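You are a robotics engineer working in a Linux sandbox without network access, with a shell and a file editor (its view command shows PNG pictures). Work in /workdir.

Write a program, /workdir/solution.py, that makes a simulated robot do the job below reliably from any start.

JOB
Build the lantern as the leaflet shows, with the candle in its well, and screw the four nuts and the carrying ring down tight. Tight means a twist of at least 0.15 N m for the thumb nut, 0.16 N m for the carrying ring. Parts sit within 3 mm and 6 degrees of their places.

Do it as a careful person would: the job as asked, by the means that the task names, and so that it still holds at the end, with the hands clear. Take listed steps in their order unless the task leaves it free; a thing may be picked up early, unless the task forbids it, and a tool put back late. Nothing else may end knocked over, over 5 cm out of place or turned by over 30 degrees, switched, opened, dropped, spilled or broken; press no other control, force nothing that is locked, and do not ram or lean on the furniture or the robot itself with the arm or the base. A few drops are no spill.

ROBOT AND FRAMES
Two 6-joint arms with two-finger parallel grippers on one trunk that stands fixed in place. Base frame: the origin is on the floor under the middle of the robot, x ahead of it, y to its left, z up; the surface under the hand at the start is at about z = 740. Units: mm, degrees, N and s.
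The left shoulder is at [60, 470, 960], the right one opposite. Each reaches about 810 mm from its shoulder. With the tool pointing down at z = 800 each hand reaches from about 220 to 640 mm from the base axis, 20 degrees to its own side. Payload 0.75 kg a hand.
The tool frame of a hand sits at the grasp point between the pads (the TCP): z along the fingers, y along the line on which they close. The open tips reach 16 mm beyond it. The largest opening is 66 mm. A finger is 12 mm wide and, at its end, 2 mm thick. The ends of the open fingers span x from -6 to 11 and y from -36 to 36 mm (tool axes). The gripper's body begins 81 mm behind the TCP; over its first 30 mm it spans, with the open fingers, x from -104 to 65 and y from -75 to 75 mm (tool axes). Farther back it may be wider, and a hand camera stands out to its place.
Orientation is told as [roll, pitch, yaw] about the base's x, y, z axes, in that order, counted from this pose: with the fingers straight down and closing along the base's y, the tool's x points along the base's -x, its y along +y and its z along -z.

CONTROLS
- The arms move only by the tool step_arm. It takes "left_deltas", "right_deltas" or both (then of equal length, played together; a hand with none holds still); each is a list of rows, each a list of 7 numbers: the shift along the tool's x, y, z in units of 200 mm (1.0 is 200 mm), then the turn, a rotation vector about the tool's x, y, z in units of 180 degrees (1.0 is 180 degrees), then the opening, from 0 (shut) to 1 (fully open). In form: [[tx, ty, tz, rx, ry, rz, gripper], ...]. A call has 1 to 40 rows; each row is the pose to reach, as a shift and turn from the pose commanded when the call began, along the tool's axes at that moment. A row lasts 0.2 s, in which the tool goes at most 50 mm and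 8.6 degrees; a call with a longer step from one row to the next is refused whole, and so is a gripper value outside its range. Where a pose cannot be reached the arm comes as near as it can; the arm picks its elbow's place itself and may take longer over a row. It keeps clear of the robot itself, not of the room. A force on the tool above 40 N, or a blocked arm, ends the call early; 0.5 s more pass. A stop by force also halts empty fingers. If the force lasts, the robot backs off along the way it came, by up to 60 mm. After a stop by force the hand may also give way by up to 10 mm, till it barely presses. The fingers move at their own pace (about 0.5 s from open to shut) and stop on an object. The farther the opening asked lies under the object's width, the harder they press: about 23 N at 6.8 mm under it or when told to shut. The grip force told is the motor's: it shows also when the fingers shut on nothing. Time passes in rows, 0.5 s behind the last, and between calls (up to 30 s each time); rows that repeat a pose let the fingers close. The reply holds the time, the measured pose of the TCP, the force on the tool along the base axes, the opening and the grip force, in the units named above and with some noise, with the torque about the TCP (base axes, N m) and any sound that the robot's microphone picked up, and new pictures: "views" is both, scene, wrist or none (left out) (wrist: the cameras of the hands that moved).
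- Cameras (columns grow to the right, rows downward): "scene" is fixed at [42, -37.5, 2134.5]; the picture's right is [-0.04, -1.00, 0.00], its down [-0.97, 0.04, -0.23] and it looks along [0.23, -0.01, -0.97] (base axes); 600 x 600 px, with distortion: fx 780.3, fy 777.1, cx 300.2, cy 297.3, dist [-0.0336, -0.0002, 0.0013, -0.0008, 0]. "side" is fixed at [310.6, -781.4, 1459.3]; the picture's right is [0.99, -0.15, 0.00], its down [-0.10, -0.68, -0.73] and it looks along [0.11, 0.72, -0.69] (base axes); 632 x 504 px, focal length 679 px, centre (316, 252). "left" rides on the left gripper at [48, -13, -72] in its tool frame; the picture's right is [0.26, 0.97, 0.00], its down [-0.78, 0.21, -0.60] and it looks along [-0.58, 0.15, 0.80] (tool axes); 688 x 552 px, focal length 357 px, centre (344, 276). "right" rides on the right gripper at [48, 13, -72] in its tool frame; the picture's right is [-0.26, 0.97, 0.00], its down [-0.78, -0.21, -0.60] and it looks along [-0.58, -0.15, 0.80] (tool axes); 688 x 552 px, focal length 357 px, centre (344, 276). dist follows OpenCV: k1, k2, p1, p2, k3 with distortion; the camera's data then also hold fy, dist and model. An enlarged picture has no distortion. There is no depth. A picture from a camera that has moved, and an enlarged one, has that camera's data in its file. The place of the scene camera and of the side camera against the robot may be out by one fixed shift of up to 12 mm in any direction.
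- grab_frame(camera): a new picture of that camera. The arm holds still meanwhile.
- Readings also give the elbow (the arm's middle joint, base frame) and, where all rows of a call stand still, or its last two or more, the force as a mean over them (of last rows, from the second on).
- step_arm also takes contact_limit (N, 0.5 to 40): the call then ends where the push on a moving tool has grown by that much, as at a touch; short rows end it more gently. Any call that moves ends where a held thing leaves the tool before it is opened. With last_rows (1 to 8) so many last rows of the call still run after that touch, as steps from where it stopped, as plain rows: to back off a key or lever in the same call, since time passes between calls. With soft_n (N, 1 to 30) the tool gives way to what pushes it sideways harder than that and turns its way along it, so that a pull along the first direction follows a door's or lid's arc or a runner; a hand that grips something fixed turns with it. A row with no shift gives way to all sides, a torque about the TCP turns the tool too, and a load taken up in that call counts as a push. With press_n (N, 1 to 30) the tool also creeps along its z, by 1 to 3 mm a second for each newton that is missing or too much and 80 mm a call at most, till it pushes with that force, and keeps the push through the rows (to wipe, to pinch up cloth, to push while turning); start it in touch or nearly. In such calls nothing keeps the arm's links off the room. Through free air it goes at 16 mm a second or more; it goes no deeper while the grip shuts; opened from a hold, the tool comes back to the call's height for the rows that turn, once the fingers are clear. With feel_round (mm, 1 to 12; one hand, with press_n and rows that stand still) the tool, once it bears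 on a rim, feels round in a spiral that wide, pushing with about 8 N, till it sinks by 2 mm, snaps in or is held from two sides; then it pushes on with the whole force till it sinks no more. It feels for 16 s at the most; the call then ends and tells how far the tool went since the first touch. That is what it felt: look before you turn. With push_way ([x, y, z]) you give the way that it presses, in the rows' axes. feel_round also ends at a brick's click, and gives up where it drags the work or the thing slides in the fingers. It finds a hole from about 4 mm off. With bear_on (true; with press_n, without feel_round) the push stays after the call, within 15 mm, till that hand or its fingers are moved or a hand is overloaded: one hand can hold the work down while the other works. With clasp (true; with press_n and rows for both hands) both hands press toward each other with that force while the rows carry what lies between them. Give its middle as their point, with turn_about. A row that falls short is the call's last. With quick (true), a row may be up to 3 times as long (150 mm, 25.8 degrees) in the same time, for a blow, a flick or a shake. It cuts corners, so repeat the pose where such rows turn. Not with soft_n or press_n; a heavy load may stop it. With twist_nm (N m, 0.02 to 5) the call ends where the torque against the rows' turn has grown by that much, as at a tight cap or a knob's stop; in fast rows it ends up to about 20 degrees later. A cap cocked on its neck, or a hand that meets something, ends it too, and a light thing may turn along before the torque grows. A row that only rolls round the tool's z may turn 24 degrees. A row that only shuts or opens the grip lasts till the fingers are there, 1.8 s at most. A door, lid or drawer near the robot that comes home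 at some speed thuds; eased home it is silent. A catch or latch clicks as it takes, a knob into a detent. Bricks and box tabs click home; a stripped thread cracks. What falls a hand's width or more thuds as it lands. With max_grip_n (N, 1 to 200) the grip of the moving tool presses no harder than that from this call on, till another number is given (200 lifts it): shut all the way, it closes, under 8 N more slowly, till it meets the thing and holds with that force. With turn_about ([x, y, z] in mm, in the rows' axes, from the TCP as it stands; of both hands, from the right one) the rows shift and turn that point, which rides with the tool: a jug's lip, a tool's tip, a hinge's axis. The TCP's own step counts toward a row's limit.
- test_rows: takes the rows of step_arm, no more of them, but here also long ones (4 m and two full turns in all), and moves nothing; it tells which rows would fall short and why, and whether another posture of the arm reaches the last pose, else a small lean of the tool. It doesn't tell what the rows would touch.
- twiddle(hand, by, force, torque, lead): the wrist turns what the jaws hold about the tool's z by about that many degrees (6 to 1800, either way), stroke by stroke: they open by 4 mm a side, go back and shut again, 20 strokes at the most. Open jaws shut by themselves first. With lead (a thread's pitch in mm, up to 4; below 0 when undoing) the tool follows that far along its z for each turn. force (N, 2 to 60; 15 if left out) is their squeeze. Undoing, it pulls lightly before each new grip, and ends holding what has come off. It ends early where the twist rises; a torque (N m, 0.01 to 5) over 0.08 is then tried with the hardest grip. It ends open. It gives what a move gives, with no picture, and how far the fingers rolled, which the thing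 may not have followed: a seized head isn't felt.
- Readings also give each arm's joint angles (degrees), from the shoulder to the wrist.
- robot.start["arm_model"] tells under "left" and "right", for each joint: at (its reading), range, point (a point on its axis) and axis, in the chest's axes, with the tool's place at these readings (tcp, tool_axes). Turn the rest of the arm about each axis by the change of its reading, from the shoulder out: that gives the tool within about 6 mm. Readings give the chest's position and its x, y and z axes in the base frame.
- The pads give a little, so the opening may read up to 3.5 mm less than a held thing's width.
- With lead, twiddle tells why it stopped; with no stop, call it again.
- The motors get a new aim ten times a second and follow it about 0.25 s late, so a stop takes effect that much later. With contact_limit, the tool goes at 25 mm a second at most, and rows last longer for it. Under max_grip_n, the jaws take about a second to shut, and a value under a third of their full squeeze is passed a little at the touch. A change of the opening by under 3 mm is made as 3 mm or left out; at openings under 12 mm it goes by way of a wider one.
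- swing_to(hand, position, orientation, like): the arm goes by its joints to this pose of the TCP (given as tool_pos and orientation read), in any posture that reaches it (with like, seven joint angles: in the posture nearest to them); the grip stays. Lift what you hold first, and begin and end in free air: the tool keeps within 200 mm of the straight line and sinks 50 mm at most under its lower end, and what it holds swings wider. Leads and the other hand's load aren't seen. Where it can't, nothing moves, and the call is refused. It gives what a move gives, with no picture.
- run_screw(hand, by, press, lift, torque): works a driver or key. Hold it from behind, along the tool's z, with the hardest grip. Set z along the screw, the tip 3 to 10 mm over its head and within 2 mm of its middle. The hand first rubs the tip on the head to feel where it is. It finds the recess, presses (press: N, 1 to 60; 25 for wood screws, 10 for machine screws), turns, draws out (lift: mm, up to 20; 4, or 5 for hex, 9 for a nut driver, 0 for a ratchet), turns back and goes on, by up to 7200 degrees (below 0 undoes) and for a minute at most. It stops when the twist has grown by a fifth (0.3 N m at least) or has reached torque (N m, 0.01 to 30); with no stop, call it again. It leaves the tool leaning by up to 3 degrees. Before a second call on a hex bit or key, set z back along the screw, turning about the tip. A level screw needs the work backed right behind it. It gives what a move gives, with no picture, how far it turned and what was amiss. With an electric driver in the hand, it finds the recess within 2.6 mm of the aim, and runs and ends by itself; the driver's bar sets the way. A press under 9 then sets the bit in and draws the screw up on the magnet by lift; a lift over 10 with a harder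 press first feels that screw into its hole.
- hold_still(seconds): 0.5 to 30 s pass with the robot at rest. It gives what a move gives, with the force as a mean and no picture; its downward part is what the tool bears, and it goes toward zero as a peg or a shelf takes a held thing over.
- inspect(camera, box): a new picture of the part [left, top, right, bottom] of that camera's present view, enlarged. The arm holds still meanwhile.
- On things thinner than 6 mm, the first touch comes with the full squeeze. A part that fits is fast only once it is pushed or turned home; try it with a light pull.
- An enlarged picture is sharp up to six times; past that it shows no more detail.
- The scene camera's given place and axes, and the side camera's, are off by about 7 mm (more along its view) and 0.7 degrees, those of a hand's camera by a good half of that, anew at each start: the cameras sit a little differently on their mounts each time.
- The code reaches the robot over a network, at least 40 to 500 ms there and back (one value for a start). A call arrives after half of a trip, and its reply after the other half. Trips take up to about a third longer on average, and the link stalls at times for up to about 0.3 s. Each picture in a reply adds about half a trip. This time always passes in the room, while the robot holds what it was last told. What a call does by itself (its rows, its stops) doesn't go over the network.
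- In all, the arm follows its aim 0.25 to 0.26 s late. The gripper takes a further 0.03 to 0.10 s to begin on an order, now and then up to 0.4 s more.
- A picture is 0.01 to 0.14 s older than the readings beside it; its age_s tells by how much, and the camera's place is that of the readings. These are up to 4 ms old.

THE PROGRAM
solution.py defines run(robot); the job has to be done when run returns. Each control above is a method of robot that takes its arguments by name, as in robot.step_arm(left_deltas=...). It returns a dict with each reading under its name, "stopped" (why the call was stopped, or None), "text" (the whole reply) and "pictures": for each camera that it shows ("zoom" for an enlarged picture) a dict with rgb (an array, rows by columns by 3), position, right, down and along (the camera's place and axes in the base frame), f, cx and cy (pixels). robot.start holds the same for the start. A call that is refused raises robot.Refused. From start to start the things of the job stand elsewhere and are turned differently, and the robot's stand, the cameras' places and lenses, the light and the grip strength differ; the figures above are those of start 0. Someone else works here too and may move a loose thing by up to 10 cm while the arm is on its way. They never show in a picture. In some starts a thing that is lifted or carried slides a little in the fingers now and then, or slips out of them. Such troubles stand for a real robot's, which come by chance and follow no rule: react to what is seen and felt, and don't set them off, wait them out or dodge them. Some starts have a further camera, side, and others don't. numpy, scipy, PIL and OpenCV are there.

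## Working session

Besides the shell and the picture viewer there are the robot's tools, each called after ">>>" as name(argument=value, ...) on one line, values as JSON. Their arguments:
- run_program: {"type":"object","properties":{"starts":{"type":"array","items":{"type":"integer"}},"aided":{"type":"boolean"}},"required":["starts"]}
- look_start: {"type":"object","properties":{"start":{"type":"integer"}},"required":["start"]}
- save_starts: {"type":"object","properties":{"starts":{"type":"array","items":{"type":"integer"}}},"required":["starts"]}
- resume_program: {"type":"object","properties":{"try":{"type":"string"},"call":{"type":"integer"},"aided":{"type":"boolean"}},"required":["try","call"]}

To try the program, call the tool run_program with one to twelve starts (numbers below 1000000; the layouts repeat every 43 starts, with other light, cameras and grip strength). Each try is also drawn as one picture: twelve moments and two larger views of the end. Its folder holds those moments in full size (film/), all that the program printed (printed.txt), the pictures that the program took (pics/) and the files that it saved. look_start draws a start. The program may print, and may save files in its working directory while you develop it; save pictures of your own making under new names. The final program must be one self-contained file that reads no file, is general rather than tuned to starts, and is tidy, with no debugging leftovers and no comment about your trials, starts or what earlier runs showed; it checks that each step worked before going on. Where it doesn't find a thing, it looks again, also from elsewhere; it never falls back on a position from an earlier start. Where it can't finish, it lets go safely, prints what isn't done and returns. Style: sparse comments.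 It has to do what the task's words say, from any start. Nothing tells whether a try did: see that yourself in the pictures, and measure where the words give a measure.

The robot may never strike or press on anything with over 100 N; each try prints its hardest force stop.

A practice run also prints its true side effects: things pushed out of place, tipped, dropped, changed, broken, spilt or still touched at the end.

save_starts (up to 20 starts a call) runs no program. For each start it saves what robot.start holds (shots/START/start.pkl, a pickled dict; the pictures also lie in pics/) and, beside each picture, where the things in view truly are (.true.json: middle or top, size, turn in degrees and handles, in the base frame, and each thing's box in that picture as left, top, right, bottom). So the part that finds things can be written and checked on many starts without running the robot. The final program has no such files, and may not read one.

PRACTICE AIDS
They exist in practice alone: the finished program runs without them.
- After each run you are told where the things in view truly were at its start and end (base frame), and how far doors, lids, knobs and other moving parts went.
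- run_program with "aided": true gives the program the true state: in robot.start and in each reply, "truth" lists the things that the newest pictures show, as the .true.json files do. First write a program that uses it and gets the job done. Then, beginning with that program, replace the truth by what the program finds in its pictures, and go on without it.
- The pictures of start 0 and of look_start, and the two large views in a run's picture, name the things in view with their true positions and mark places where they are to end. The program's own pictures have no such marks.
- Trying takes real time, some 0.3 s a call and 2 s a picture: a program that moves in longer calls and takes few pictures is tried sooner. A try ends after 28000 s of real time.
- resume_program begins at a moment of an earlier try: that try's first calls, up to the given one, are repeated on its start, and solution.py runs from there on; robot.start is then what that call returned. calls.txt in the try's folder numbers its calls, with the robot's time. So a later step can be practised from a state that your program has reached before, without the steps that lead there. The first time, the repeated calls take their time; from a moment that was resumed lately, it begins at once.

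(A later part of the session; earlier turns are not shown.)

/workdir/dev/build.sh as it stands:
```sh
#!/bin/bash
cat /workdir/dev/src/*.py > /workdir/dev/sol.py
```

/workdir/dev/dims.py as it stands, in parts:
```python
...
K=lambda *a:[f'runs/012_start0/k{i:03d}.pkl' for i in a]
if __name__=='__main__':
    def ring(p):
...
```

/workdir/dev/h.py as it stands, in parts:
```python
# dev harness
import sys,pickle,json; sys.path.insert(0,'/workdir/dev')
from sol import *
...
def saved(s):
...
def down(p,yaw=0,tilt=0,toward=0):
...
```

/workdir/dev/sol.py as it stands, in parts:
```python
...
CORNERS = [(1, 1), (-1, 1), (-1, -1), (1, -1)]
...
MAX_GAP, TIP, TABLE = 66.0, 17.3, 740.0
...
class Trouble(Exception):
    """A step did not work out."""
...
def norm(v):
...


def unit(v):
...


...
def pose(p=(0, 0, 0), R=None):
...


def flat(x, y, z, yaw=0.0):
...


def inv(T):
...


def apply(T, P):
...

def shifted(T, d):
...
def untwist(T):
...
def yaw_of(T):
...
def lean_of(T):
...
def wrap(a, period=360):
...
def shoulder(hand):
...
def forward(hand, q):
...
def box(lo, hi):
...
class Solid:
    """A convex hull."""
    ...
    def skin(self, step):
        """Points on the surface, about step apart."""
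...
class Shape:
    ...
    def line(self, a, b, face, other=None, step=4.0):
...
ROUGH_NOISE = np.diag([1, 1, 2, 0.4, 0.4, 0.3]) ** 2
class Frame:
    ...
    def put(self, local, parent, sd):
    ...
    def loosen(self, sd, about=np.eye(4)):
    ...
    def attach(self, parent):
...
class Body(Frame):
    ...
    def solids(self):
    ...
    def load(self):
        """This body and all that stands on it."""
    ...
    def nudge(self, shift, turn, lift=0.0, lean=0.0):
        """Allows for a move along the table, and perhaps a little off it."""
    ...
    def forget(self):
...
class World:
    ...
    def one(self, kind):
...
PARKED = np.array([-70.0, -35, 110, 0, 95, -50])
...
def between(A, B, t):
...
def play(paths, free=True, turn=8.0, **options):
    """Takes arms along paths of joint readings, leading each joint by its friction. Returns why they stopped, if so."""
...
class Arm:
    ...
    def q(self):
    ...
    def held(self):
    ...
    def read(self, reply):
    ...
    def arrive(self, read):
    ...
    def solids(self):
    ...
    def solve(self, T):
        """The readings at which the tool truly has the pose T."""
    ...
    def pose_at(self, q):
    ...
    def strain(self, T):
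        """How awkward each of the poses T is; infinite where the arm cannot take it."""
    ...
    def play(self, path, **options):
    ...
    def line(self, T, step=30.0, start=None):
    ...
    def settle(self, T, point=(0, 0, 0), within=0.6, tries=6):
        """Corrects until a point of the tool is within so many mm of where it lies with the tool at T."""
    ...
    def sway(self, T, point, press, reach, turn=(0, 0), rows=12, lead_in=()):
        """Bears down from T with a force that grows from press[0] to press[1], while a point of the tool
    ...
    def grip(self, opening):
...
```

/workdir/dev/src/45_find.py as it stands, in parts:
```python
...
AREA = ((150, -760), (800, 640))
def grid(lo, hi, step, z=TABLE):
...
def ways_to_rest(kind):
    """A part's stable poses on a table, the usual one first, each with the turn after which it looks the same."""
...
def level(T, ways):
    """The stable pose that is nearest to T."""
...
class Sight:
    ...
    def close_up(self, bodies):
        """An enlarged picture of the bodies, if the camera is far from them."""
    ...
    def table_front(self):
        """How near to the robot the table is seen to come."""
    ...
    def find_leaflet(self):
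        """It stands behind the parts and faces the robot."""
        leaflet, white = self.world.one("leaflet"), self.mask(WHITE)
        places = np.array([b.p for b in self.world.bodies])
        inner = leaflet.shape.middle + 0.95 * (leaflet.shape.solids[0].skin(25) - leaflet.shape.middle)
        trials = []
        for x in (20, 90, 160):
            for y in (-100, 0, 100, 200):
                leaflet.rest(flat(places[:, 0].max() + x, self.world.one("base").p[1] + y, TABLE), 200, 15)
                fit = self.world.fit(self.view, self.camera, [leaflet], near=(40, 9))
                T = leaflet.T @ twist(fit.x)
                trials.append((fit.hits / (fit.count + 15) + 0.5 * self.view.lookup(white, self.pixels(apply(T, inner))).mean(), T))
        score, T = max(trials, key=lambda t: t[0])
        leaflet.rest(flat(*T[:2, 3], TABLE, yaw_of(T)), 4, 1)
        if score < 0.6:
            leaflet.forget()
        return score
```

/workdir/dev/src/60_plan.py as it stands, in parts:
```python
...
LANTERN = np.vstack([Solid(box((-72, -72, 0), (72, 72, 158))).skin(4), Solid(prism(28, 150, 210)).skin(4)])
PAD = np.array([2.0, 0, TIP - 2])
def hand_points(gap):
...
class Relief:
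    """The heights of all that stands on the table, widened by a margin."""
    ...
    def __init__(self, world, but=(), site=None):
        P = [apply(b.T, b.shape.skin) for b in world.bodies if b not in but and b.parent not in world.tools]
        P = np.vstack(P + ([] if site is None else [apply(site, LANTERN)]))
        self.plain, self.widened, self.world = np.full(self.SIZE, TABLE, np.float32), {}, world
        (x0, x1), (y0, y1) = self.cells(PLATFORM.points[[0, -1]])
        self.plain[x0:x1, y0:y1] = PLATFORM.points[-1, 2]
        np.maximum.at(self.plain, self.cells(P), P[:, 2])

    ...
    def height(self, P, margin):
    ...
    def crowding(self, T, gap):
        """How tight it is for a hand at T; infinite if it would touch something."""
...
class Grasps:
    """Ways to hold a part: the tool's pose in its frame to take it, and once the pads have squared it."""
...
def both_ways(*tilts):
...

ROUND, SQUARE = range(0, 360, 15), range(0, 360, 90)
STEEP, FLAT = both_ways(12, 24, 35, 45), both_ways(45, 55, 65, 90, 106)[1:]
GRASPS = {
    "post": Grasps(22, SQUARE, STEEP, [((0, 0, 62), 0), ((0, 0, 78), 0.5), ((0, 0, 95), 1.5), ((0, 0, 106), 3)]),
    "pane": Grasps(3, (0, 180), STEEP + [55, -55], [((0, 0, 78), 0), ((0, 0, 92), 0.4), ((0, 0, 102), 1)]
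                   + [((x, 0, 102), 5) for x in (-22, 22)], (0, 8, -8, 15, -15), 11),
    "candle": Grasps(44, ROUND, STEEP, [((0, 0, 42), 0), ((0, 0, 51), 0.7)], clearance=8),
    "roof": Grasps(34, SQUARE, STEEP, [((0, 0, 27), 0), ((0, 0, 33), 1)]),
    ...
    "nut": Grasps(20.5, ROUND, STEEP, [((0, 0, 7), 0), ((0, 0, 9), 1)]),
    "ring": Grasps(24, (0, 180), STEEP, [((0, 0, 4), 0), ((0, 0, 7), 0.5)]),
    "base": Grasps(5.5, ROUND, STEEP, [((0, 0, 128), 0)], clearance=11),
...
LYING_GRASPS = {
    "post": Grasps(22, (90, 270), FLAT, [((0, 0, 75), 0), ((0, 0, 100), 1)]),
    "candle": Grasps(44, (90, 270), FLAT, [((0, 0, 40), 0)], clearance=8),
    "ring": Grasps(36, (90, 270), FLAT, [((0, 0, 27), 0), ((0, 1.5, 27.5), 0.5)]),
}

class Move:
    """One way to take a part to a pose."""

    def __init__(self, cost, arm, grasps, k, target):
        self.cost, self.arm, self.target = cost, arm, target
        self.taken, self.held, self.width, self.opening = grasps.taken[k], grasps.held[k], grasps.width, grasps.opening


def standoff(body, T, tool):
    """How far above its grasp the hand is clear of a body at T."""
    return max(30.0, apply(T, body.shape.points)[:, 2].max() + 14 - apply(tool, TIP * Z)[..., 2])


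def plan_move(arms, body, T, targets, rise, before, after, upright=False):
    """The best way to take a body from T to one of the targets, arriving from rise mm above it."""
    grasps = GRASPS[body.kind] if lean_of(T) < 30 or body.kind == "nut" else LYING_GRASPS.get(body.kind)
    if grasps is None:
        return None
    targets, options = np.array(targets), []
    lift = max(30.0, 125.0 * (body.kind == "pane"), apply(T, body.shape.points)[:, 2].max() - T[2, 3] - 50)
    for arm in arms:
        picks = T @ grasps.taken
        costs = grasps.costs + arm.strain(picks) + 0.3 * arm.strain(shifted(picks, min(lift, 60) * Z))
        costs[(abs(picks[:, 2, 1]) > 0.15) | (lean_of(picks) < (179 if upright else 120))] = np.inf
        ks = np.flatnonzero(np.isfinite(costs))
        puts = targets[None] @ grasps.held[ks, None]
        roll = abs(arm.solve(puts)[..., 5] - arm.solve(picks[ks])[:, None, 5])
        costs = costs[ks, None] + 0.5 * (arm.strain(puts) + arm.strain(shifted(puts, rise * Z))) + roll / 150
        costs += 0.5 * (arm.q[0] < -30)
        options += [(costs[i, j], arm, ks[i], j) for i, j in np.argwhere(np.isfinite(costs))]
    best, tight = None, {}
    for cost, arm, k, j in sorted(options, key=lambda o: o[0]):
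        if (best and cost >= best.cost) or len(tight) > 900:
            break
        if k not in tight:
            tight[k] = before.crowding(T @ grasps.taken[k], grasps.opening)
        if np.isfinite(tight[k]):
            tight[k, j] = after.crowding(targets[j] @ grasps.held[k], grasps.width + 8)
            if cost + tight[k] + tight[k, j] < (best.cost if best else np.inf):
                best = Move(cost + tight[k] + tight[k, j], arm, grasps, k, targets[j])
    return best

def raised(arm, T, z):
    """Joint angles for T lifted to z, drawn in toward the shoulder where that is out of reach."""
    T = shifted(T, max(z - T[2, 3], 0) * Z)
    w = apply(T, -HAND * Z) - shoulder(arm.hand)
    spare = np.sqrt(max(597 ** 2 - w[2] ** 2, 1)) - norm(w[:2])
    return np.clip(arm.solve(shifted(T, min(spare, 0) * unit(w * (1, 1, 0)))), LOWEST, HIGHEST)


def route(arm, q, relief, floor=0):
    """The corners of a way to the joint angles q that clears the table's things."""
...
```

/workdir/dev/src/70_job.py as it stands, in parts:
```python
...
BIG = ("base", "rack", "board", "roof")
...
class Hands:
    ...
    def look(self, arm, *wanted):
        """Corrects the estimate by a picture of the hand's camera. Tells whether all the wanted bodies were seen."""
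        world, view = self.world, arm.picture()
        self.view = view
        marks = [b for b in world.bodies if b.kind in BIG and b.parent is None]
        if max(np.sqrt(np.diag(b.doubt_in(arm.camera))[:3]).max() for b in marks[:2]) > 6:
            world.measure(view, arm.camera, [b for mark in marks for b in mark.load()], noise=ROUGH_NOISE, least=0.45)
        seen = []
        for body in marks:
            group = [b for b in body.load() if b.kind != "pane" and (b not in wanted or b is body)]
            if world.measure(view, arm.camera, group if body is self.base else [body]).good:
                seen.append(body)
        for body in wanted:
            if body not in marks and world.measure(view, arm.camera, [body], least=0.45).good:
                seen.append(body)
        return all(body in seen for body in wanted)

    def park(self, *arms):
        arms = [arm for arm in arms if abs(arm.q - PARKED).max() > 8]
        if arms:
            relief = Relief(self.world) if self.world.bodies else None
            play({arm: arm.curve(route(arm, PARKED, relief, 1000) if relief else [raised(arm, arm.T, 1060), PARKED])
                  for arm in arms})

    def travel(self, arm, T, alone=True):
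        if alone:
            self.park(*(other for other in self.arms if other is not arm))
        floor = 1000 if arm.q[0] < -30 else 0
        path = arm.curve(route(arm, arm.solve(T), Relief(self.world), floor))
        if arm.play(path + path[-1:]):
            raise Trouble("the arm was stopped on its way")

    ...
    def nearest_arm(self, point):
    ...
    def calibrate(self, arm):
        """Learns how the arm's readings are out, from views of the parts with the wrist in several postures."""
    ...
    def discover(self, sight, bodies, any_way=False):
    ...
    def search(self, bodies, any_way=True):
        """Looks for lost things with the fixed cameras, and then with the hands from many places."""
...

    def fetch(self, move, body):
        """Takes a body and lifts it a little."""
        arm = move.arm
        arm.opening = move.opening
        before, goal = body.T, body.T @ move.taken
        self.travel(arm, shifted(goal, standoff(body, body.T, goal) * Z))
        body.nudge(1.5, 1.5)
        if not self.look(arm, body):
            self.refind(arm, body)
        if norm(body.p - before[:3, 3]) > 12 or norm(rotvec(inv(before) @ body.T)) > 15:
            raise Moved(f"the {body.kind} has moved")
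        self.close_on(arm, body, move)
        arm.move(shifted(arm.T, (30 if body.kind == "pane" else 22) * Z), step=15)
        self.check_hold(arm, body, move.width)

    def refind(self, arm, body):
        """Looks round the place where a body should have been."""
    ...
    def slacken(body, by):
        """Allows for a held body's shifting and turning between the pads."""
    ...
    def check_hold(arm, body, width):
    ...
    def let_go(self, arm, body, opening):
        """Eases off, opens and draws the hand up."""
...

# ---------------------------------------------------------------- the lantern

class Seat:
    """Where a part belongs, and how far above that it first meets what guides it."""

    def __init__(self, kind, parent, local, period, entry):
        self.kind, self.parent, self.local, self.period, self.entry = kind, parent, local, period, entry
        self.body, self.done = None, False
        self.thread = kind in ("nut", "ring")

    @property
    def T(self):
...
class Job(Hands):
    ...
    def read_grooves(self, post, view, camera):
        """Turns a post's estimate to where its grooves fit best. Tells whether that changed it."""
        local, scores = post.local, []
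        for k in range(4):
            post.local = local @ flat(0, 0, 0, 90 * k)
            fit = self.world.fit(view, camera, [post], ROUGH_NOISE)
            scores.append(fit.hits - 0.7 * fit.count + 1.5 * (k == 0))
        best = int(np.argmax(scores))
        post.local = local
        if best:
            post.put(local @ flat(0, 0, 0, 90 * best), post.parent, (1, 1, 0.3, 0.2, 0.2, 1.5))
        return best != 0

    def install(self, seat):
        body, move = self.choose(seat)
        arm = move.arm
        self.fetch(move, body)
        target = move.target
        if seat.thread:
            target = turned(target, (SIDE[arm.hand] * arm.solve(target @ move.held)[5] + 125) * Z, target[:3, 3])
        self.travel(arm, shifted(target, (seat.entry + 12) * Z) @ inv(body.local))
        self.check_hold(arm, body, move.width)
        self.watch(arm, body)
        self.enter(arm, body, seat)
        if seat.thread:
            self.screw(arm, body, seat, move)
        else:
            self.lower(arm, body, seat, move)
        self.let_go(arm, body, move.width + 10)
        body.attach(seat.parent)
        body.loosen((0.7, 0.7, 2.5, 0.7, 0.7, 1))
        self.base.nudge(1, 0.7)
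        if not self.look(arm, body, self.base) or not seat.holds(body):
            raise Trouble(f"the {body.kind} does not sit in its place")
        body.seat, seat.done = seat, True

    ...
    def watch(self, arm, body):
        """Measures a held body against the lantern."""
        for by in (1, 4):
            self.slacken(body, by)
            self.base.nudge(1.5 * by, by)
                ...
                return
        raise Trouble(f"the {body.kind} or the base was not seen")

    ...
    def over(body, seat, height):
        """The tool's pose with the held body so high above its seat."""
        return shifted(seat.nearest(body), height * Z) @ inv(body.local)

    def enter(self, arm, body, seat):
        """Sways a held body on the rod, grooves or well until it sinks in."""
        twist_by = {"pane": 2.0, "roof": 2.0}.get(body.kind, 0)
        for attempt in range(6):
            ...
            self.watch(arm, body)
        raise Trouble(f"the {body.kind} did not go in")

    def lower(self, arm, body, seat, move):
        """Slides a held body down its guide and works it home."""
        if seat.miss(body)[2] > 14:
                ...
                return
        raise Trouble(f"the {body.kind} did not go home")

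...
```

```bash
cd /workdir
python3 - <<'EOF'
import pickle
st=pickle.load(open('/workdir/shots/0/start.pkl','rb'))
for j in st['arm_model']['right']['joints'] if 'joints' in st['arm_model']['right'] else [st['arm_model']['right']]: print(j)
EOF
sed -n 1,12p runs/021_start0/calls.txt
```

```text
{'at': [52.5, 18.98, 0.0, 70.41, -0.03, 91.46, 52.23], 'range': [[-175.0, 175.0], [-104.0, 70.0], [0.0, 0.0], [2.0, 178.0], [-175.0, 175.0], [-105.0, 126.0], [-175.0, 175.0]], 'point': [[60.0, -470.0, -48.1], [60.0, -470.0, 0.0], [60.0, -470.0, 0.0], [153.7, -347.9, 264.3], [275.4, -189.3, 266.4], [336.3, -109.9, 267.5], [335.4, -111.2, 162.8]], 'axis': [[0.0, 0.0, 1.0], [-0.7933, 0.6088, 0.0], [0.0, 0.0, 0.0], [-0.7933, 0.6088, 0.0], [0.6088, 0.7933, 0.0106], [-0.7933, 0.6088, -0.0006], [-0.0087, -0.0122, -0.9999]], 'slides': [False, False, False, False, False, False, False], 'tcp': [334.7, -112.4, 67.8], 'tool_axes': [[-1.0, -0.0039, 0.0079], [-0.004, 0.9999, -0.0122], [-0.0079, -0.0122, -0.9999]]}
1 5.1 s step_arm
2 5.2 s grab_frame
3 5.4 s grab_frame
4 6.1 s inspect
5 7.2 s inspect
6 8.1 s inspect
7 8.9 s inspect
8 11.3 s inspect
9 11.8 s inspect
10 12.3 s inspect
11 12.8 s inspect
12 13.4 s inspect
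```

```bash
cd /workdir; python3 - <<'EOF'
import re
p='dev/src/60_plan.py'; s=open(p).read()
s=s.replace('''ROUND, SQUARE = range(0, 360, 15), range(0, 360, 90)
STEEP, FLAT = both_ways(12, 24, 35, 45), both_ways(45, 55, 65, 90, 106)[1:]''','''ROUND, SQUARE = range(0, 360, 15), range(0, 360, 90)
STEEP, FLAT = both_ways(12, 24, 35, 45), both_ways(45, 55, 65, 78, 90, 106)[1:]''')
s=s.replace('''    "ring": Grasps(36, (90, 270), FLAT, [((0, 0, 27), 0), ((0, 1.5, 27.5), 0.5)]),''','''    "ring": Grasps(24, (90, 270), FLAT, [((0, 0, 6.5), 0)], clearance=12),''')
s=s.replace('''    "ring": Grasps(24, (0, 180), STEEP, [((0, 0, 4), 0), ((0, 0, 7), 0.5)]),''','''    "ring": Grasps(24, (0, 180), STEEP, [((0, 0, 5), 0), ((0, 0, 7), 0.5)]),''')
a=s.index('class Move:'); b=s.index('def raised(')
s=s[:a]+'''class Move:
    """One way to take a part to a pose."""

    def __init__(self, cost, arm, grasps, k, target):
        self.cost, self.arm, self.target = cost, arm, target
        self.taken, self.held, self.width, self.opening = grasps.taken[k], grasps.held[k], grasps.width, grasps.opening


def grasps_for(body, T):
    return GRASPS[body.kind] if lean_of(T) < 30 or body.kind in ("nut", "cowl") else LYING_GRASPS.get(body.kind)


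def standoff(body, T, tool):
    """How far above its grasp the hand is clear of a body at T."""
    return max(30.0, apply(T, body.shape.points)[:, 2].max() + 14 - apply(tool, TIP * Z)[..., 2])


def move_costs(arm, grasps, T, targets, rise, watched):
    """How awkward each grasp is for each target. A watched move is better with the camera looking down."""
    picks = T @ grasps.taken
    costs = grasps.costs + arm.strain(picks) + 0.3 * arm.strain(shifted(picks, 50 * Z))
    ks = np.flatnonzero(np.isfinite(costs) & (abs(picks[:, 2, 1]) < 0.2) & (lean_of(picks) > 120))
    puts = targets[None] @ grasps.held[ks, None]
    table = np.full((len(picks), len(targets)), np.inf)
    table[ks] = (costs[ks, None] + 0.5 * (arm.strain(puts) + arm.strain(shifted(puts, rise * Z)))
                 + abs(arm.solve(puts)[..., 5] - arm.solve(picks[ks])[:, None, 5]) / 150
                 + watched * (np.maximum(-puts[..., 2, 0] - 0.15, 0) / 0.13) ** 2)
    return table


def plan_move(arms, body, T, targets, rise, before, after, watched=False):
    """The best way to take a body from T to one of the targets, arriving from rise mm above it."""
    grasps = grasps_for(body, T)
    if grasps is None:
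        return None
    costs = np.array([move_costs(arm, grasps, T, np.array(targets), rise, watched) + 0.5 * (arm.q[0] < -30)
                      for arm in arms])
    best, tight = None, {}
    for a, k, j in zip(*np.unravel_index(np.argsort(costs, axis=None), costs.shape)):
        cost = costs[a, k, j]
        if cost >= (best.cost if best else 45) or len(tight) > 1500:
            break
        if k not in tight:
            tight[k] = before.crowding(T @ grasps.taken[k], grasps.opening)
        if np.isfinite(tight[k]):
            tight[k, j] = after.crowding(targets[j] @ grasps.held[k], grasps.width + 8)
            if cost + tight[k] + tight[k, j] < (best.cost if best else np.inf):
                best = Move(cost + tight[k] + tight[k, j], arms[a], grasps, k, targets[j])
    return best


def plan_carry(arms, base, site, relief):
    """How both hands can take the base by two opposite rods: the poses it goes through and each hand's grasp."""
    grasps, outline, best = GRASPS["base"], base.shape.solids[0].skin(8), (np.inf, None, None)
    hand = hand_points(grasps.opening)[::4]
    for turn in wrap(yaw_of(site) - yaw_of(base.T), 90) + np.array([0, 90, -90]):
        for late in (0, 0.8, 0.4):
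            ts = np.linspace(0, 1, 16)
            way = np.array([flat(*base.p + t * (site[:3, 3] - base.p), yaw_of(base.T) + turn * np.clip((t - late) / (1 - late), 0, 1))
                            for t in ts])
            lift = 16 + max(relief.height(apply(T, outline), 8).max() for T in way) - TABLE
            for a, b in CORNERS:
                cost, holds = abs(turn) / 30 + late + (lift / 20) ** 2, []
                for arm, rod in zip(arms, (flat(50 * a, 50 * b, 0), flat(-50 * a, -50 * b, 0))):
                    G = rod @ grasps.held
                    apart = ((hand @ G[:, :3, :3].transpose(0, 2, 1) + G[:, None, :3, 3]) @ unit(rod[:3, 3])).min(1)
                    costs = sum(arm.strain(shifted(T @ G, lift * Z)) for T in way[::5]) / 2 + np.maximum(45 - apart, 0) / 5
                    costs[apart < 25] = np.inf
                    k = next((k for k in np.argsort(costs)[:20]
                              if all(np.isfinite(relief.crowding(T @ G[k], grasps.opening)) for T in way[::15])), None)
                    cost += np.inf if k is None else costs[k]
                    holds.append(G[k])
                if cost < best[0]:
                    best = cost, [way[0], *shifted(way, lift * Z), way[-1]], holds
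    return best


'''+s[b:]
open(p,'w').write(s)

p='dev/src/70_job.py'; s=open(p).read()
a=s.index('# ---------------------------------------------------------------- the lantern')
open('dev/src/70_hands.py','w').write(s[:a].rstrip()+'\n')
open('dev/src/80_job.py','w').write('\n\n'+s[a:])
import os; os.remove(p)
EOF
cat > dev/src/80_job.py <<'EOF'


# ---------------------------------------------------------------- the lantern

class Seat:
    """Where a part belongs, and how far above that it first meets what guides it."""

    def __init__(self, kind, parent, local, period, entry):
        self.kind, self.parent, self.local, self.period, self.entry = kind, parent, local, period, entry
        self.body, self.done = None, False
        self.thread = kind in ("nut", "ring")

    @property
    def T(self):
        return self.parent.T @ self.local

    def targets(self, T=None):
        T = self.T if T is None else T
        return [T @ flat(0, 0, (self.entry - 4) * self.thread, yaw) for yaw in range(0, 360, self.period or 15)]

    def nearest(self, body):
        yaw = yaw_of(inv(self.T) @ body.T)
        return self.T @ flat(0, 0, 0, yaw - wrap(yaw, self.period) if self.period else yaw)

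    def miss(self, body):
        return untwist(inv(self.nearest(body)) @ body.T)

    def guides(self, body):
        x = self.miss(body)
        return norm(x[:2]) < 3.5 and -4 < x[2] < self.entry - 2 and norm(x[3:5]) < 12

    def holds(self, body):
        x = self.miss(body)
        return norm(x[:2]) < 2.7 and abs(x[2]) < 2.3 and norm(x[3:]) < 5.5


class Job(Hands):
    def __init__(self, robot):
        super().__init__(robot)
        base, roof = self.base, self.world.one("roof")
        self.seats = {
            "post": [Seat("post", base, flat(50 * a, 50 * b, 19, 180 + 90 * k), 360, 138) for k, (a, b) in enumerate(CORNERS)],
            "candle": [Seat("candle", base, flat(0, 0, 19), 0, 5)],
            "pane": [Seat("pane", base, flat(0, 0, 24, 90 * k) @ flat(0, 50, 0), 180, 115) for k in range(4)],
            "roof": [Seat("roof", base, flat(0, 0, 139), 90, 18)],
            "cowl": [Seat("cowl", roof, flat(0, 0, 44), 0, 24)],
            "nut": [Seat("nut", base, flat(50 * a, 50 * b, 147), 0, 10) for a, b in CORNERS],
            "ring": [Seat("ring", roof, flat(0, 0, 60), 0, 8)]}

    def survey(self):
        parts = [body for kind in BIG + SMALL for body in self.world.parts[kind]]
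        self.park(*self.arms)
        sights = [self.sight(name) for name in self.cameras]
        for sight in sights:
            self.discover(sight, parts[:4])
        if not all(body.found for body in parts[:4]):
            self.search(parts[:4], any_way=False)
        any(sight.find_leaflet() for sight in sights)
        for sight in sights:
            self.discover(sight, parts)
        self.front = sights[0].table_front()
        for post in self.world.parts["post"]:
            self.read_grooves(post, sights[0].close_up([post]), sights[0].camera)
        for arm in self.arms:
            self.calibrate(arm)
        if not all(body.found for body in parts):
            self.search(parts, any_way=False)
        self.map_table()

    def read_grooves(self, post, view, camera):
        """Turns a post's estimate to where its grooves fit best. Tells whether that changed it."""
        local, scores = post.local, []
        for k in range(4):
            post.local = local @ flat(0, 0, 0, 90 * k)
            fit = self.world.fit(view, camera, [post], ROUGH_NOISE)
            scores.append(fit.hits - 0.7 * fit.count + 1.5 * (k == 0))
        best = int(np.argmax(scores))
        post.local = local
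        if best:
            post.put(local @ flat(0, 0, 0, 90 * best), post.parent, (1, 1, 0.3, 0.2, 0.2, 1.5))
        return best != 0

    def site_costs(self, sites):
        """How awkward it is to screw at each of these poses of the base, and how near other things are."""
        world = self.world
        small = [body for kind in SMALL for body in world.parts[kind]]
        relief = Relief(world, [self.base] + small)
        foot = Solid(box((-72, -72, 0), (72, 72, 1))).skin(24) @ sites[:, :3, :3].transpose(0, 2, 1) + sites[:, None, :3, 3]
        costs = sum(weight * (relief.height(foot, margin).max(1) > TABLE + 1)
                    for margin, weight in ((10, 1000), (26, 3), (44, 1)))
        costs = costs + 1000 * (foot[..., 0].min(1) < self.front) * (norm(sites[:, :3, 3] - self.base.p) > 1)
        for body in small:
            inside = abs(np.einsum("nji,nj->ni", sites[:, :3, :3], body.middle - sites[:, :3, 3])[:, :2]).max(1)
            costs = costs + 1.5 * (inside < 100 + body.shape.solids[0].radius)
        for point in [(50 * a, 50 * b, 185) for a, b in CORNERS] + [(0, 0, 255)]:
            at = sites[:, :3, :3] @ point + sites[:, :3, 3]
            costs = costs + np.min([arm.strain(upright(arm, at)) for arm in self.arms], 0)
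        return costs

    def choose_site(self):
        """Where the lantern is best built: in reach of upright hands, and turned so that the panes can go in."""
        places = grid((240, -260), (500, 240), 12).reshape(-1, 3)
        sites = np.array([self.base.T] + [flat(*p, yaw) for p in places for yaw in range(0, 90, 15)])
        costs = self.site_costs(sites)
        costs[0] -= 4
        picked = [k for k in np.argsort(costs)[:400:2] if costs[k] < 500]
        sites, costs = sites[picked], costs[picked]
        targets = np.array([T for site in sites for seat in self.seats["pane"] for T in seat.targets(site @ seat.local)])
        panes = sorted(self.world.parts["pane"], key=lambda pane: pane.p[0])
        near, far = (np.min([move_costs(arm, GRASPS["pane"], pane.T, targets, 127, True).min(0) for arm in self.arms], 0)
                     .reshape(-1, 4, 2).min(2).clip(0, 60) for pane in panes[::3])
        costs = costs + 0.6 * near.sum(1) + far.min(1)
        relief, best = Relief(self.world, [self.base]), (np.inf, None)
        for k in np.argsort(costs)[:12]:
            if norm(sites[k][:3, 3] - self.base.p) < 1:
                best = min(best, (costs[k], None), key=lambda b: b[0])
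            else:
                best = min(best, (costs[k] + 0.2 * plan_carry(self.arms, self.base, sites[k], self.cleared(sites[k]))[0], sites[k]),
                           key=lambda b: b[0])
        return best[1]

    def in_the_way(self, site):
        """The small parts that lie on the site, or too near it to be taken later."""
        found = []
        for body in (b for kind in SMALL for b in self.world.parts[kind]):
            gap = abs(apply(inv(site) @ body.T, body.shape.points)[:, :2]).max(1).min() - 72
            if gap < 14 or (gap < 90 and not self.can_take(body, body.T, site)):
                found.append(body)
        return found

    def cleared(self, site):
        small = [b for kind in SMALL for b in self.world.parts[kind]]
        return Relief(self.world, [self.base] + [b for b in small if abs(apply(inv(site), b.middle)[:2]).max() < 100])

    def seat_targets(self, kind, site=None):
        """The poses that a part of this kind may be brought to, with the lantern at site, and their seats."""
        found = []
        for seat in self.seats[kind]:
            local = seat.local if seat.parent is self.base else self.seats["roof"][0].local @ seat.local
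            if seat.body is None:
                found += [(T, seat) for T in seat.targets(seat.T if site is None else site @ local)]
        return found

    def can_take(self, body, T, site):
        """The best move of a body from T to its seat once the lantern stands at site."""
        targets = [T for T, _ in self.seat_targets(body.kind, site)]
        return plan_move(self.arms, body, T, targets[::2] if len(targets) > 30 else targets, self.seats[body.kind][0].entry + 12,
                         Relief(self.world, [body, self.base], site), Relief(self.world, self.world.bodies), True)

    def make_room(self):
        self.site = self.choose_site()
        if self.site is not None:
            for body in self.in_the_way(self.site):
                self.ferry(body)
            self.move_base()
        self.site = None

    def ferry(self, body):
        """Sets a part down at a free place from which it can be brought to its seat."""
        site = self.base.T if self.site is None else self.site
        before, after = Relief(self.world, [body]), Relief(self.world, [body], site)
        ways = ways_to_rest(body.kind)
        rest = ways[0][0] if body.kind != "ring" or lean_of(body.T) > 30 else ways[1][0]
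        rest = shifted(rest, -apply(rest, body.shape.middle) * (1, 1, 0))
        size = norm(apply(rest, body.shape.points)[:, :2]).max()
        places = self.places[after.height(self.places, int(size) + 18) < TABLE + 1]
        costs = (norm(places - body.p) / 150 + np.min([arm.strain(upright(arm, places + 20 * Z)) for arm in self.arms], 0).clip(0, 9)
                 + sum((after.height(places, int(size) + margin) > TABLE + 30) * 1.0 for margin in (36, 60, 90)))
        options, tried = [], []
        for place in places[np.argsort(costs)]:
            if len(options) >= 4 or len(tried) >= 30:
                break
            if all(norm(place - other) > 40 for other in tried):
                tried.append(place)
                targets = [flat(*place, yaw) @ rest for yaw in range(0, 360, 30)]
                if body.kind == "ring":
                    targets = [T for T in targets if self.can_take(body, T, site)]
                move = targets and plan_move(self.arms, body, body.T, targets, 25, before, after)
                onward = move and self.can_take(body, move.target, site)
                if onward:
                    options.append((0.5 * move.cost + onward.cost, move))
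        if not options:
            raise Trouble(f"there is no place to set the {body.kind} down")
        move = min(options, key=lambda option: option[0])[1]
        self.fetch(move, body)
        self.set_down(move.arm, body, move.target, move.width)

    def move_base(self):
        """Carries the base to the site with both hands."""
        base, grasps = self.base, GRASPS["base"]
        for again in (False, True):
            _, way, holds = plan_carry(self.arms, base, self.site, Relief(self.world, [base]))
            if way is None:
                raise Trouble("the base cannot be carried")
            if not again:
                for arm, G in zip(self.arms, holds):
                    arm.opening = grasps.opening
                    self.travel(arm, shifted(base.T @ G, 45 * Z), alone=arm is self.arms[0])
                    base.nudge(1.5, 1)
                    if not self.look(arm, base):
                        self.refind(arm, base)
            break
        goals = [base.T @ G for G in holds]
        play({arm: arm.line(T, 12) for arm, T in zip(self.arms, goals)})
        for arm, T in zip(self.arms, goals):
            arm.settle(T, PAD, 1.2, 3)
        for arm in self.arms:
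            arm.grip(0)
            self.check_hold(arm, base, grasps.width)
        way = [between(A, B, t) for A, B in zip(way, way[1:]) for t in np.linspace(0, 1, 2 + int(norm(B[:3, 3] - A[:3, 3]) / 8))[1:]]
        stopped = play({arm: [arm.solve(T @ G) for T in way + way[-1:]] for arm, G in zip(self.arms, holds)}, free=False)
        base.rest(level(between(*(arm.T @ inv(G) for arm, G in zip(self.arms, holds)), 0.5), ways_to_rest("base")), 4, 2)
        for arm in self.arms:
            arm.play([arm.q], free=False)
            arm.grip(grasps.opening)
        play({arm: arm.line(shifted(arm.T, 45 * Z), 12) for arm in self.arms})
        if not any([self.look(arm, base) for arm in self.arms]) or stopped:
            raise Trouble("the base did not arrive")

    def choose(self, kind):
        """The next part of a kind, its seat and the way there."""
        loose = [b for b in self.world.parts[kind] if b.seat is None]
        loose.sort(key=lambda b: norm(b.p - shoulder(self.nearest_arm(b.p).hand)), reverse=kind == "pane")
        targets = self.seat_targets(kind)
        for body in loose:
            relief = Relief(self.world, [body])
            move = plan_move(self.arms, body, body.T, [T for T, _ in targets], self.seats[kind][0].entry + 12, relief, relief, True)
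            if move:
                return body, next(seat for T, seat in targets if T is move.target), move
        return loose[0], None, None

    def install(self, kind):
        body, seat, move = self.choose(kind)
        if move is None:
            return self.ferry(body)
        arm = move.arm
        self.fetch(move, body)
        hover = shifted(move.target, (seat.T[2, 3] + seat.entry + 12 - move.target[2, 3]) * Z)
        self.travel(arm, hover @ inv(body.local))
        self.check_hold(arm, body, move.width)
        if not self.watch(arm, body):
            self.peek(arm, body, seat)
        self.enter(arm, body, seat)
        if not seat.thread:
            self.lower(arm, body, seat, move)
        self.let_go(arm, body, move.width + 10)
        body.attach(seat.parent)
        body.loosen((0.7, 0.7, 2.5, 0.7, 0.7, 1))
        self.base.nudge(1, 0.7)
        if not self.look(arm, body) or not (seat.guides(body) if seat.thread else seat.holds(body)):
            raise Trouble(f"the {body.kind} does not sit in its place")
        body.seat, seat.body, seat.done = seat, body, not seat.thread

    def watch(self, arm, body):
        """Measures a held body against the lantern. Tells whether the lantern showed."""
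        self.base.nudge(1.0, 0.7)
        for by in (1, 4):
            self.slacken(body, by)
            self.look(arm, body)
            if body in self.seen:
                return self.base in self.seen
        raise Trouble(f"the {body.kind} was not seen in the hand")

    def peek(self, arm, body, seat):
        """Steps back to see the lantern past a held body."""
        here = arm.T
        back = -unit(arm.camera.T[:3, 2] * (1, 1, 0))
        for far in (90, 150):
            self.travel(arm, arm.pose_at(raised(arm, shifted(here, far * back), here[2, 3] + 5)))
            self.base.nudge(far / 30, far / 50)
            if self.look(arm, self.base):
                return self.travel(arm, self.over(body, seat, seat.entry + 12))
        raise Trouble("the base was not seen")

    @staticmethod
    def over(body, seat, height):
        """The tool's pose with the held body so high above its seat."""
        return shifted(seat.nearest(body), height * Z) @ inv(body.local)

    def enter(self, arm, body, seat):
        """Sways a held body on the rod, grooves or well until it sinks in."""
        twist_by = {"pane": 2.0, "roof": 2.0}.get(body.kind, 0)
        for attempt in range(6):
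            foot = body.local[:3, 3]
            arm.settle(self.over(body, seat, seat.entry + 3), foot, 1.3, 3)
            T = self.over(body, seat, seat.entry)
            arm.sway(T, foot, (1, 4), (2, 5 + attempt), (0, twist_by), lead_in=arm.line(T, 1.5))
            if seat.entry > 12:
                arm.move(self.over(body, seat, seat.entry - 11), step=4, free=False, contact_limit=6)
            self.watch(arm, body)
            if seat.guides(body) and seat.miss(body)[2] < seat.entry - (6 if seat.entry > 12 else 2.5):
                return
            arm.move(shifted(arm.T, (seat.entry + 7 - seat.miss(body)[2]) * Z), step=6)
            self.watch(arm, body)
        raise Trouble(f"the {body.kind} did not go in")

    def lower(self, arm, body, seat, move):
        """Slides a held body down its guide and works it home."""
        if seat.miss(body)[2] > 14:
            arm.move(self.over(body, seat, 8), step=12, free=False)
            self.watch(arm, body)
        for attempt in range(10):
            middle = apply(body.local, body.shape.middle)
            T = self.over(body, seat, max(seat.miss(body)[2] - 3, 0) if body.kind == "post" else 0)
            if body.kind != "post" or seat.miss(body)[2] < 3.3:
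                arm.sway(self.over(body, seat, 0), middle, (1, 3), (0, 1.5), rows=4, lead_in=arm.line(T, 3))
            elif attempt % 2:
                arm.grip(move.width + 4)
                arm.sway(arm.T, middle, (0, 0), (5, 5))
                arm.move(T)
                arm.grip(0)
                body.loosen((0.5, 0.5, 3, 1, 1, 1))
            else:
                arm.sway(self.over(body, seat, 5), middle, (0, 2.5), (1, 3), (2.5, 1), 18, arm.line(T, 3))
            self.watch(arm, body)
            if seat.miss(body)[2] < 1.5:
                return
        raise Trouble(f"the {body.kind} did not go home")

    def screw(self, seat):
        raise Trouble("not yet")

    def build(self):
        self.survey()
        self.make_room()
        for kind, seats in self.seats.items():
            while not all(seat.done for seat in seats):
                self.install(kind)


def run(robot):
    Job(robot).build()
EOF
python3 - <<'EOF'
p='/workdir/dev/src/70_hands.py'; s=open(p).read()
s=s.replace('''        seen = []
        for body in marks:''','''        seen = self.seen = []
        for body in marks:''')
s=s.replace("route(arm, PARKED, relief, 1000)","route(arm, PARKED, relief, 1050)").replace("floor = 1000 if","floor = 1050 if")
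s=s.replace('''    def fetch(self, move, body):''','''    def map_table(self):
        """The places between the parts, and in front of them, where something may be set down."""
        P = np.vstack([apply(b.T, b.shape.points) for b in self.world.bodies if b.kind != "leaflet"])[:, :2]
        P = np.vstack([P, P * (0, 1)])
        planes = ConvexHull(P).equations
        places = grid((max(self.front + 35, 225), AREA[0][1]), AREA[1], 12).reshape(-1, 3)
        self.places = places[(places[:, :2] @ planes[:, :2].T + planes[:, 2]).max(1) < -20]

    def set_down(self, arm, body, target, width):
        """Stands a held body on the table."""
        self.travel(arm, shifted(target, 25 * Z) @ inv(body.local))
        self.check_hold(arm, body, width)
        self.slacken(body, 1)
        self.look(arm, body)
        T = target @ inv(body.local)
        arm.move(shifted(T, 3 * Z), step=10)
        arm.sway(T, PAD, (1, 2), (0, 0), rows=2, lead_in=arm.line(T, 2))
        self.let_go(arm, body, width + 14)
        body.rest(level(body.T, ways_to_rest(body.kind)), 3, 4)
        if not self.look(arm, body):
            self.refind(arm, body)

    def fetch(self, move, body):''')
open(p,'w').write(s)
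p='/workdir/dev/src/60_plan.py'; s=open(p).read()
s=s.replace('''def move_costs(''','''def upright(arm, points):
    """Poses of a hand that points straight down, with its pads at the points and its wrist not rolled."""
    out = unit((points - shoulder(arm.hand)) * (1, 1, 0))
    T = np.zeros(out.shape[:-1] + (4, 4))
    T[..., :3, 0], T[..., :3, 1], T[..., :3, 2], T[..., :3, 3], T[..., 3, 3] = -out, np.cross(Z, out), -Z, points + PAD[2] * Z, 1
    return T


def move_costs(''')
s=s.replace("P = np.vstack(P + ([] if site is None else [apply(site, LANTERN)]))","P = np.vstack(P + [np.zeros((1, 3)) if site is None else apply(site, LANTERN)])")
open(p,'w').write(s)
p='/workdir/dev/src/45_find.py'; s=open(p).read()
s=s.replace('''            leaflet.forget()
        return score''','''            leaflet.forget()
        return leaflet.found''')
open(p,'w').write(s)
EOF
bash dev/build.sh
cat > dev/dry.py <<'EOF'
# kinematic dry run of the planning on the saved layouts
import sys; sys.path.insert(0,'/workdir/dev')
from h import *
class Fake:
    def __init__(s,st): s.start=st
def setup(n):
    st,tp=saved(n); job=Job(Fake(st)); w=job.world; r=np.random.default_rng(n)
    for k in('base','rack','board','roof','candle','cowl'):
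        w.one(k).rest([T for kk,T,_ in tp if kk==k][0])
    for p,yaw in zip(w.parts['post'],(90,0,0,-90)): pass
    for p in w.parts['post']:
        T=min([T for k,T,_ in tp if k=='post'],key=lambda T:norm(T[:3,3]-p.p)); p.local=inv(w.one('board').T)@T
    dx,dy=w.one('rack').p[:2]-(455,150); job.front=195+dx
    w.one('leaflet').rest(flat(640+dx,dy+50,TABLE))
    nuts=[T for k,T,_ in tp if k=='nut']
    def free():
        while 1:
            p=np.array([r.uniform(225,340)+dx,r.uniform(-380,300)+dy,TABLE])
            if Relief(w).height(p,34)<TABLE+1: return p
    for b,T in zip(w.parts['nut'],nuts): b.rest(T)
    for b in w.parts['nut'][len(nuts):]: b.rest(flat(*free()))
    w.one('ring').rest(flat(*free(),r.uniform(0,360))@ways_to_rest('ring')[0][0])
    for a in job.arms: a.arrive(forward(a.hand,PARKED))
    job.map_table()
    return job
def d(move,T): return f"{move.arm.hand[0]}{move.cost:.0f}/{180-lean_of(T@move.taken):.0f}"
def dry(n):
    job=setup(n); o=[f'{n}:']; t=time.time()
    def fetch(move,body): o.append(f'ferry-{body.kind}:'+d(move,body.T))
    job.fetch=fetch; job.set_down=lambda arm,body,T,w: body.rest(T)
    def mb():
        c,way,holds=plan_carry(job.arms,job.base,job.site,Relief(job.world,[job.base]))
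        o.append(f'B{job.base.p[:2].round()}->{job.site[:2,3].round()}y{yaw_of(job.site):.0f} c{c:.0f} lift{way[1][2,3]-740:.0f}'); job.base.rest(way[-1])
    job.move_base=mb
    try:
        job.make_room(); o.append(f'[{time.time()-t:.0f}s]')
        for kind,seats in job.seats.items():
            o.append(kind); k=0
            while any(s.body is None for s in seats):
                k+=1; assert k<12
                body,seat,move=job.choose(kind)
                if move is None: job.ferry(body); continue
                o.append(d(move,body.T)); body.put(inv(seat.parent.T)@move.target,seat.parent,np.ones(6)); body.seat=seat; seat.body=body
    except Exception as e: o.append(f'FAIL {e!r}')
    print(' '.join(o),f'{time.time()-t:.0f}s',flush=True)
if __name__=='__main__':
    for n in map(int,sys.argv[1:]): dry(n)
EOF
export OMP_NUM_THREADS=1; python3 dev/dry.py 0 1 2
```

```text
0: ferry-nut:r1/0 ferry-nut:r1/0 B[433. -37.]->[288.  -8.]y0 c5 lift16 [6s] post r2/0 r2/0 r1/0 r5/12 candle l1/0 pane l1/0 l1/0 l2/12 l3/12 roof r1/0 cowl l1/0 nut r1/0 r1/0 r1/0 l4/24 ring r13/28 7s
1: ferry-ring:r2/0 B[417. -21.]->[288.   4.]y75 c5 lift16 [8s] post r2/0 r1/0 r3/12 r4/12 candle l1/0 pane l1/0 l1/0 l2/0 l2/12 roof r1/0 cowl l1/0 nut r1/0 r1/0 r2/12 r2/12 ring r12/28 8s
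2: ferry-nut:r1/0 B[407. -23.]->[288.   4.]y75 c5 lift16 [6s] post r2/0 r1/0 r3/12 r4/12 candle l1/0 pane l1/0 l1/0 l2/0 l2/12 roof r1/0 cowl r1/0 nut r1/0 r1/0 r4/24 l6/24 ring ferry-ring:r1/0 r13/28 9s
```

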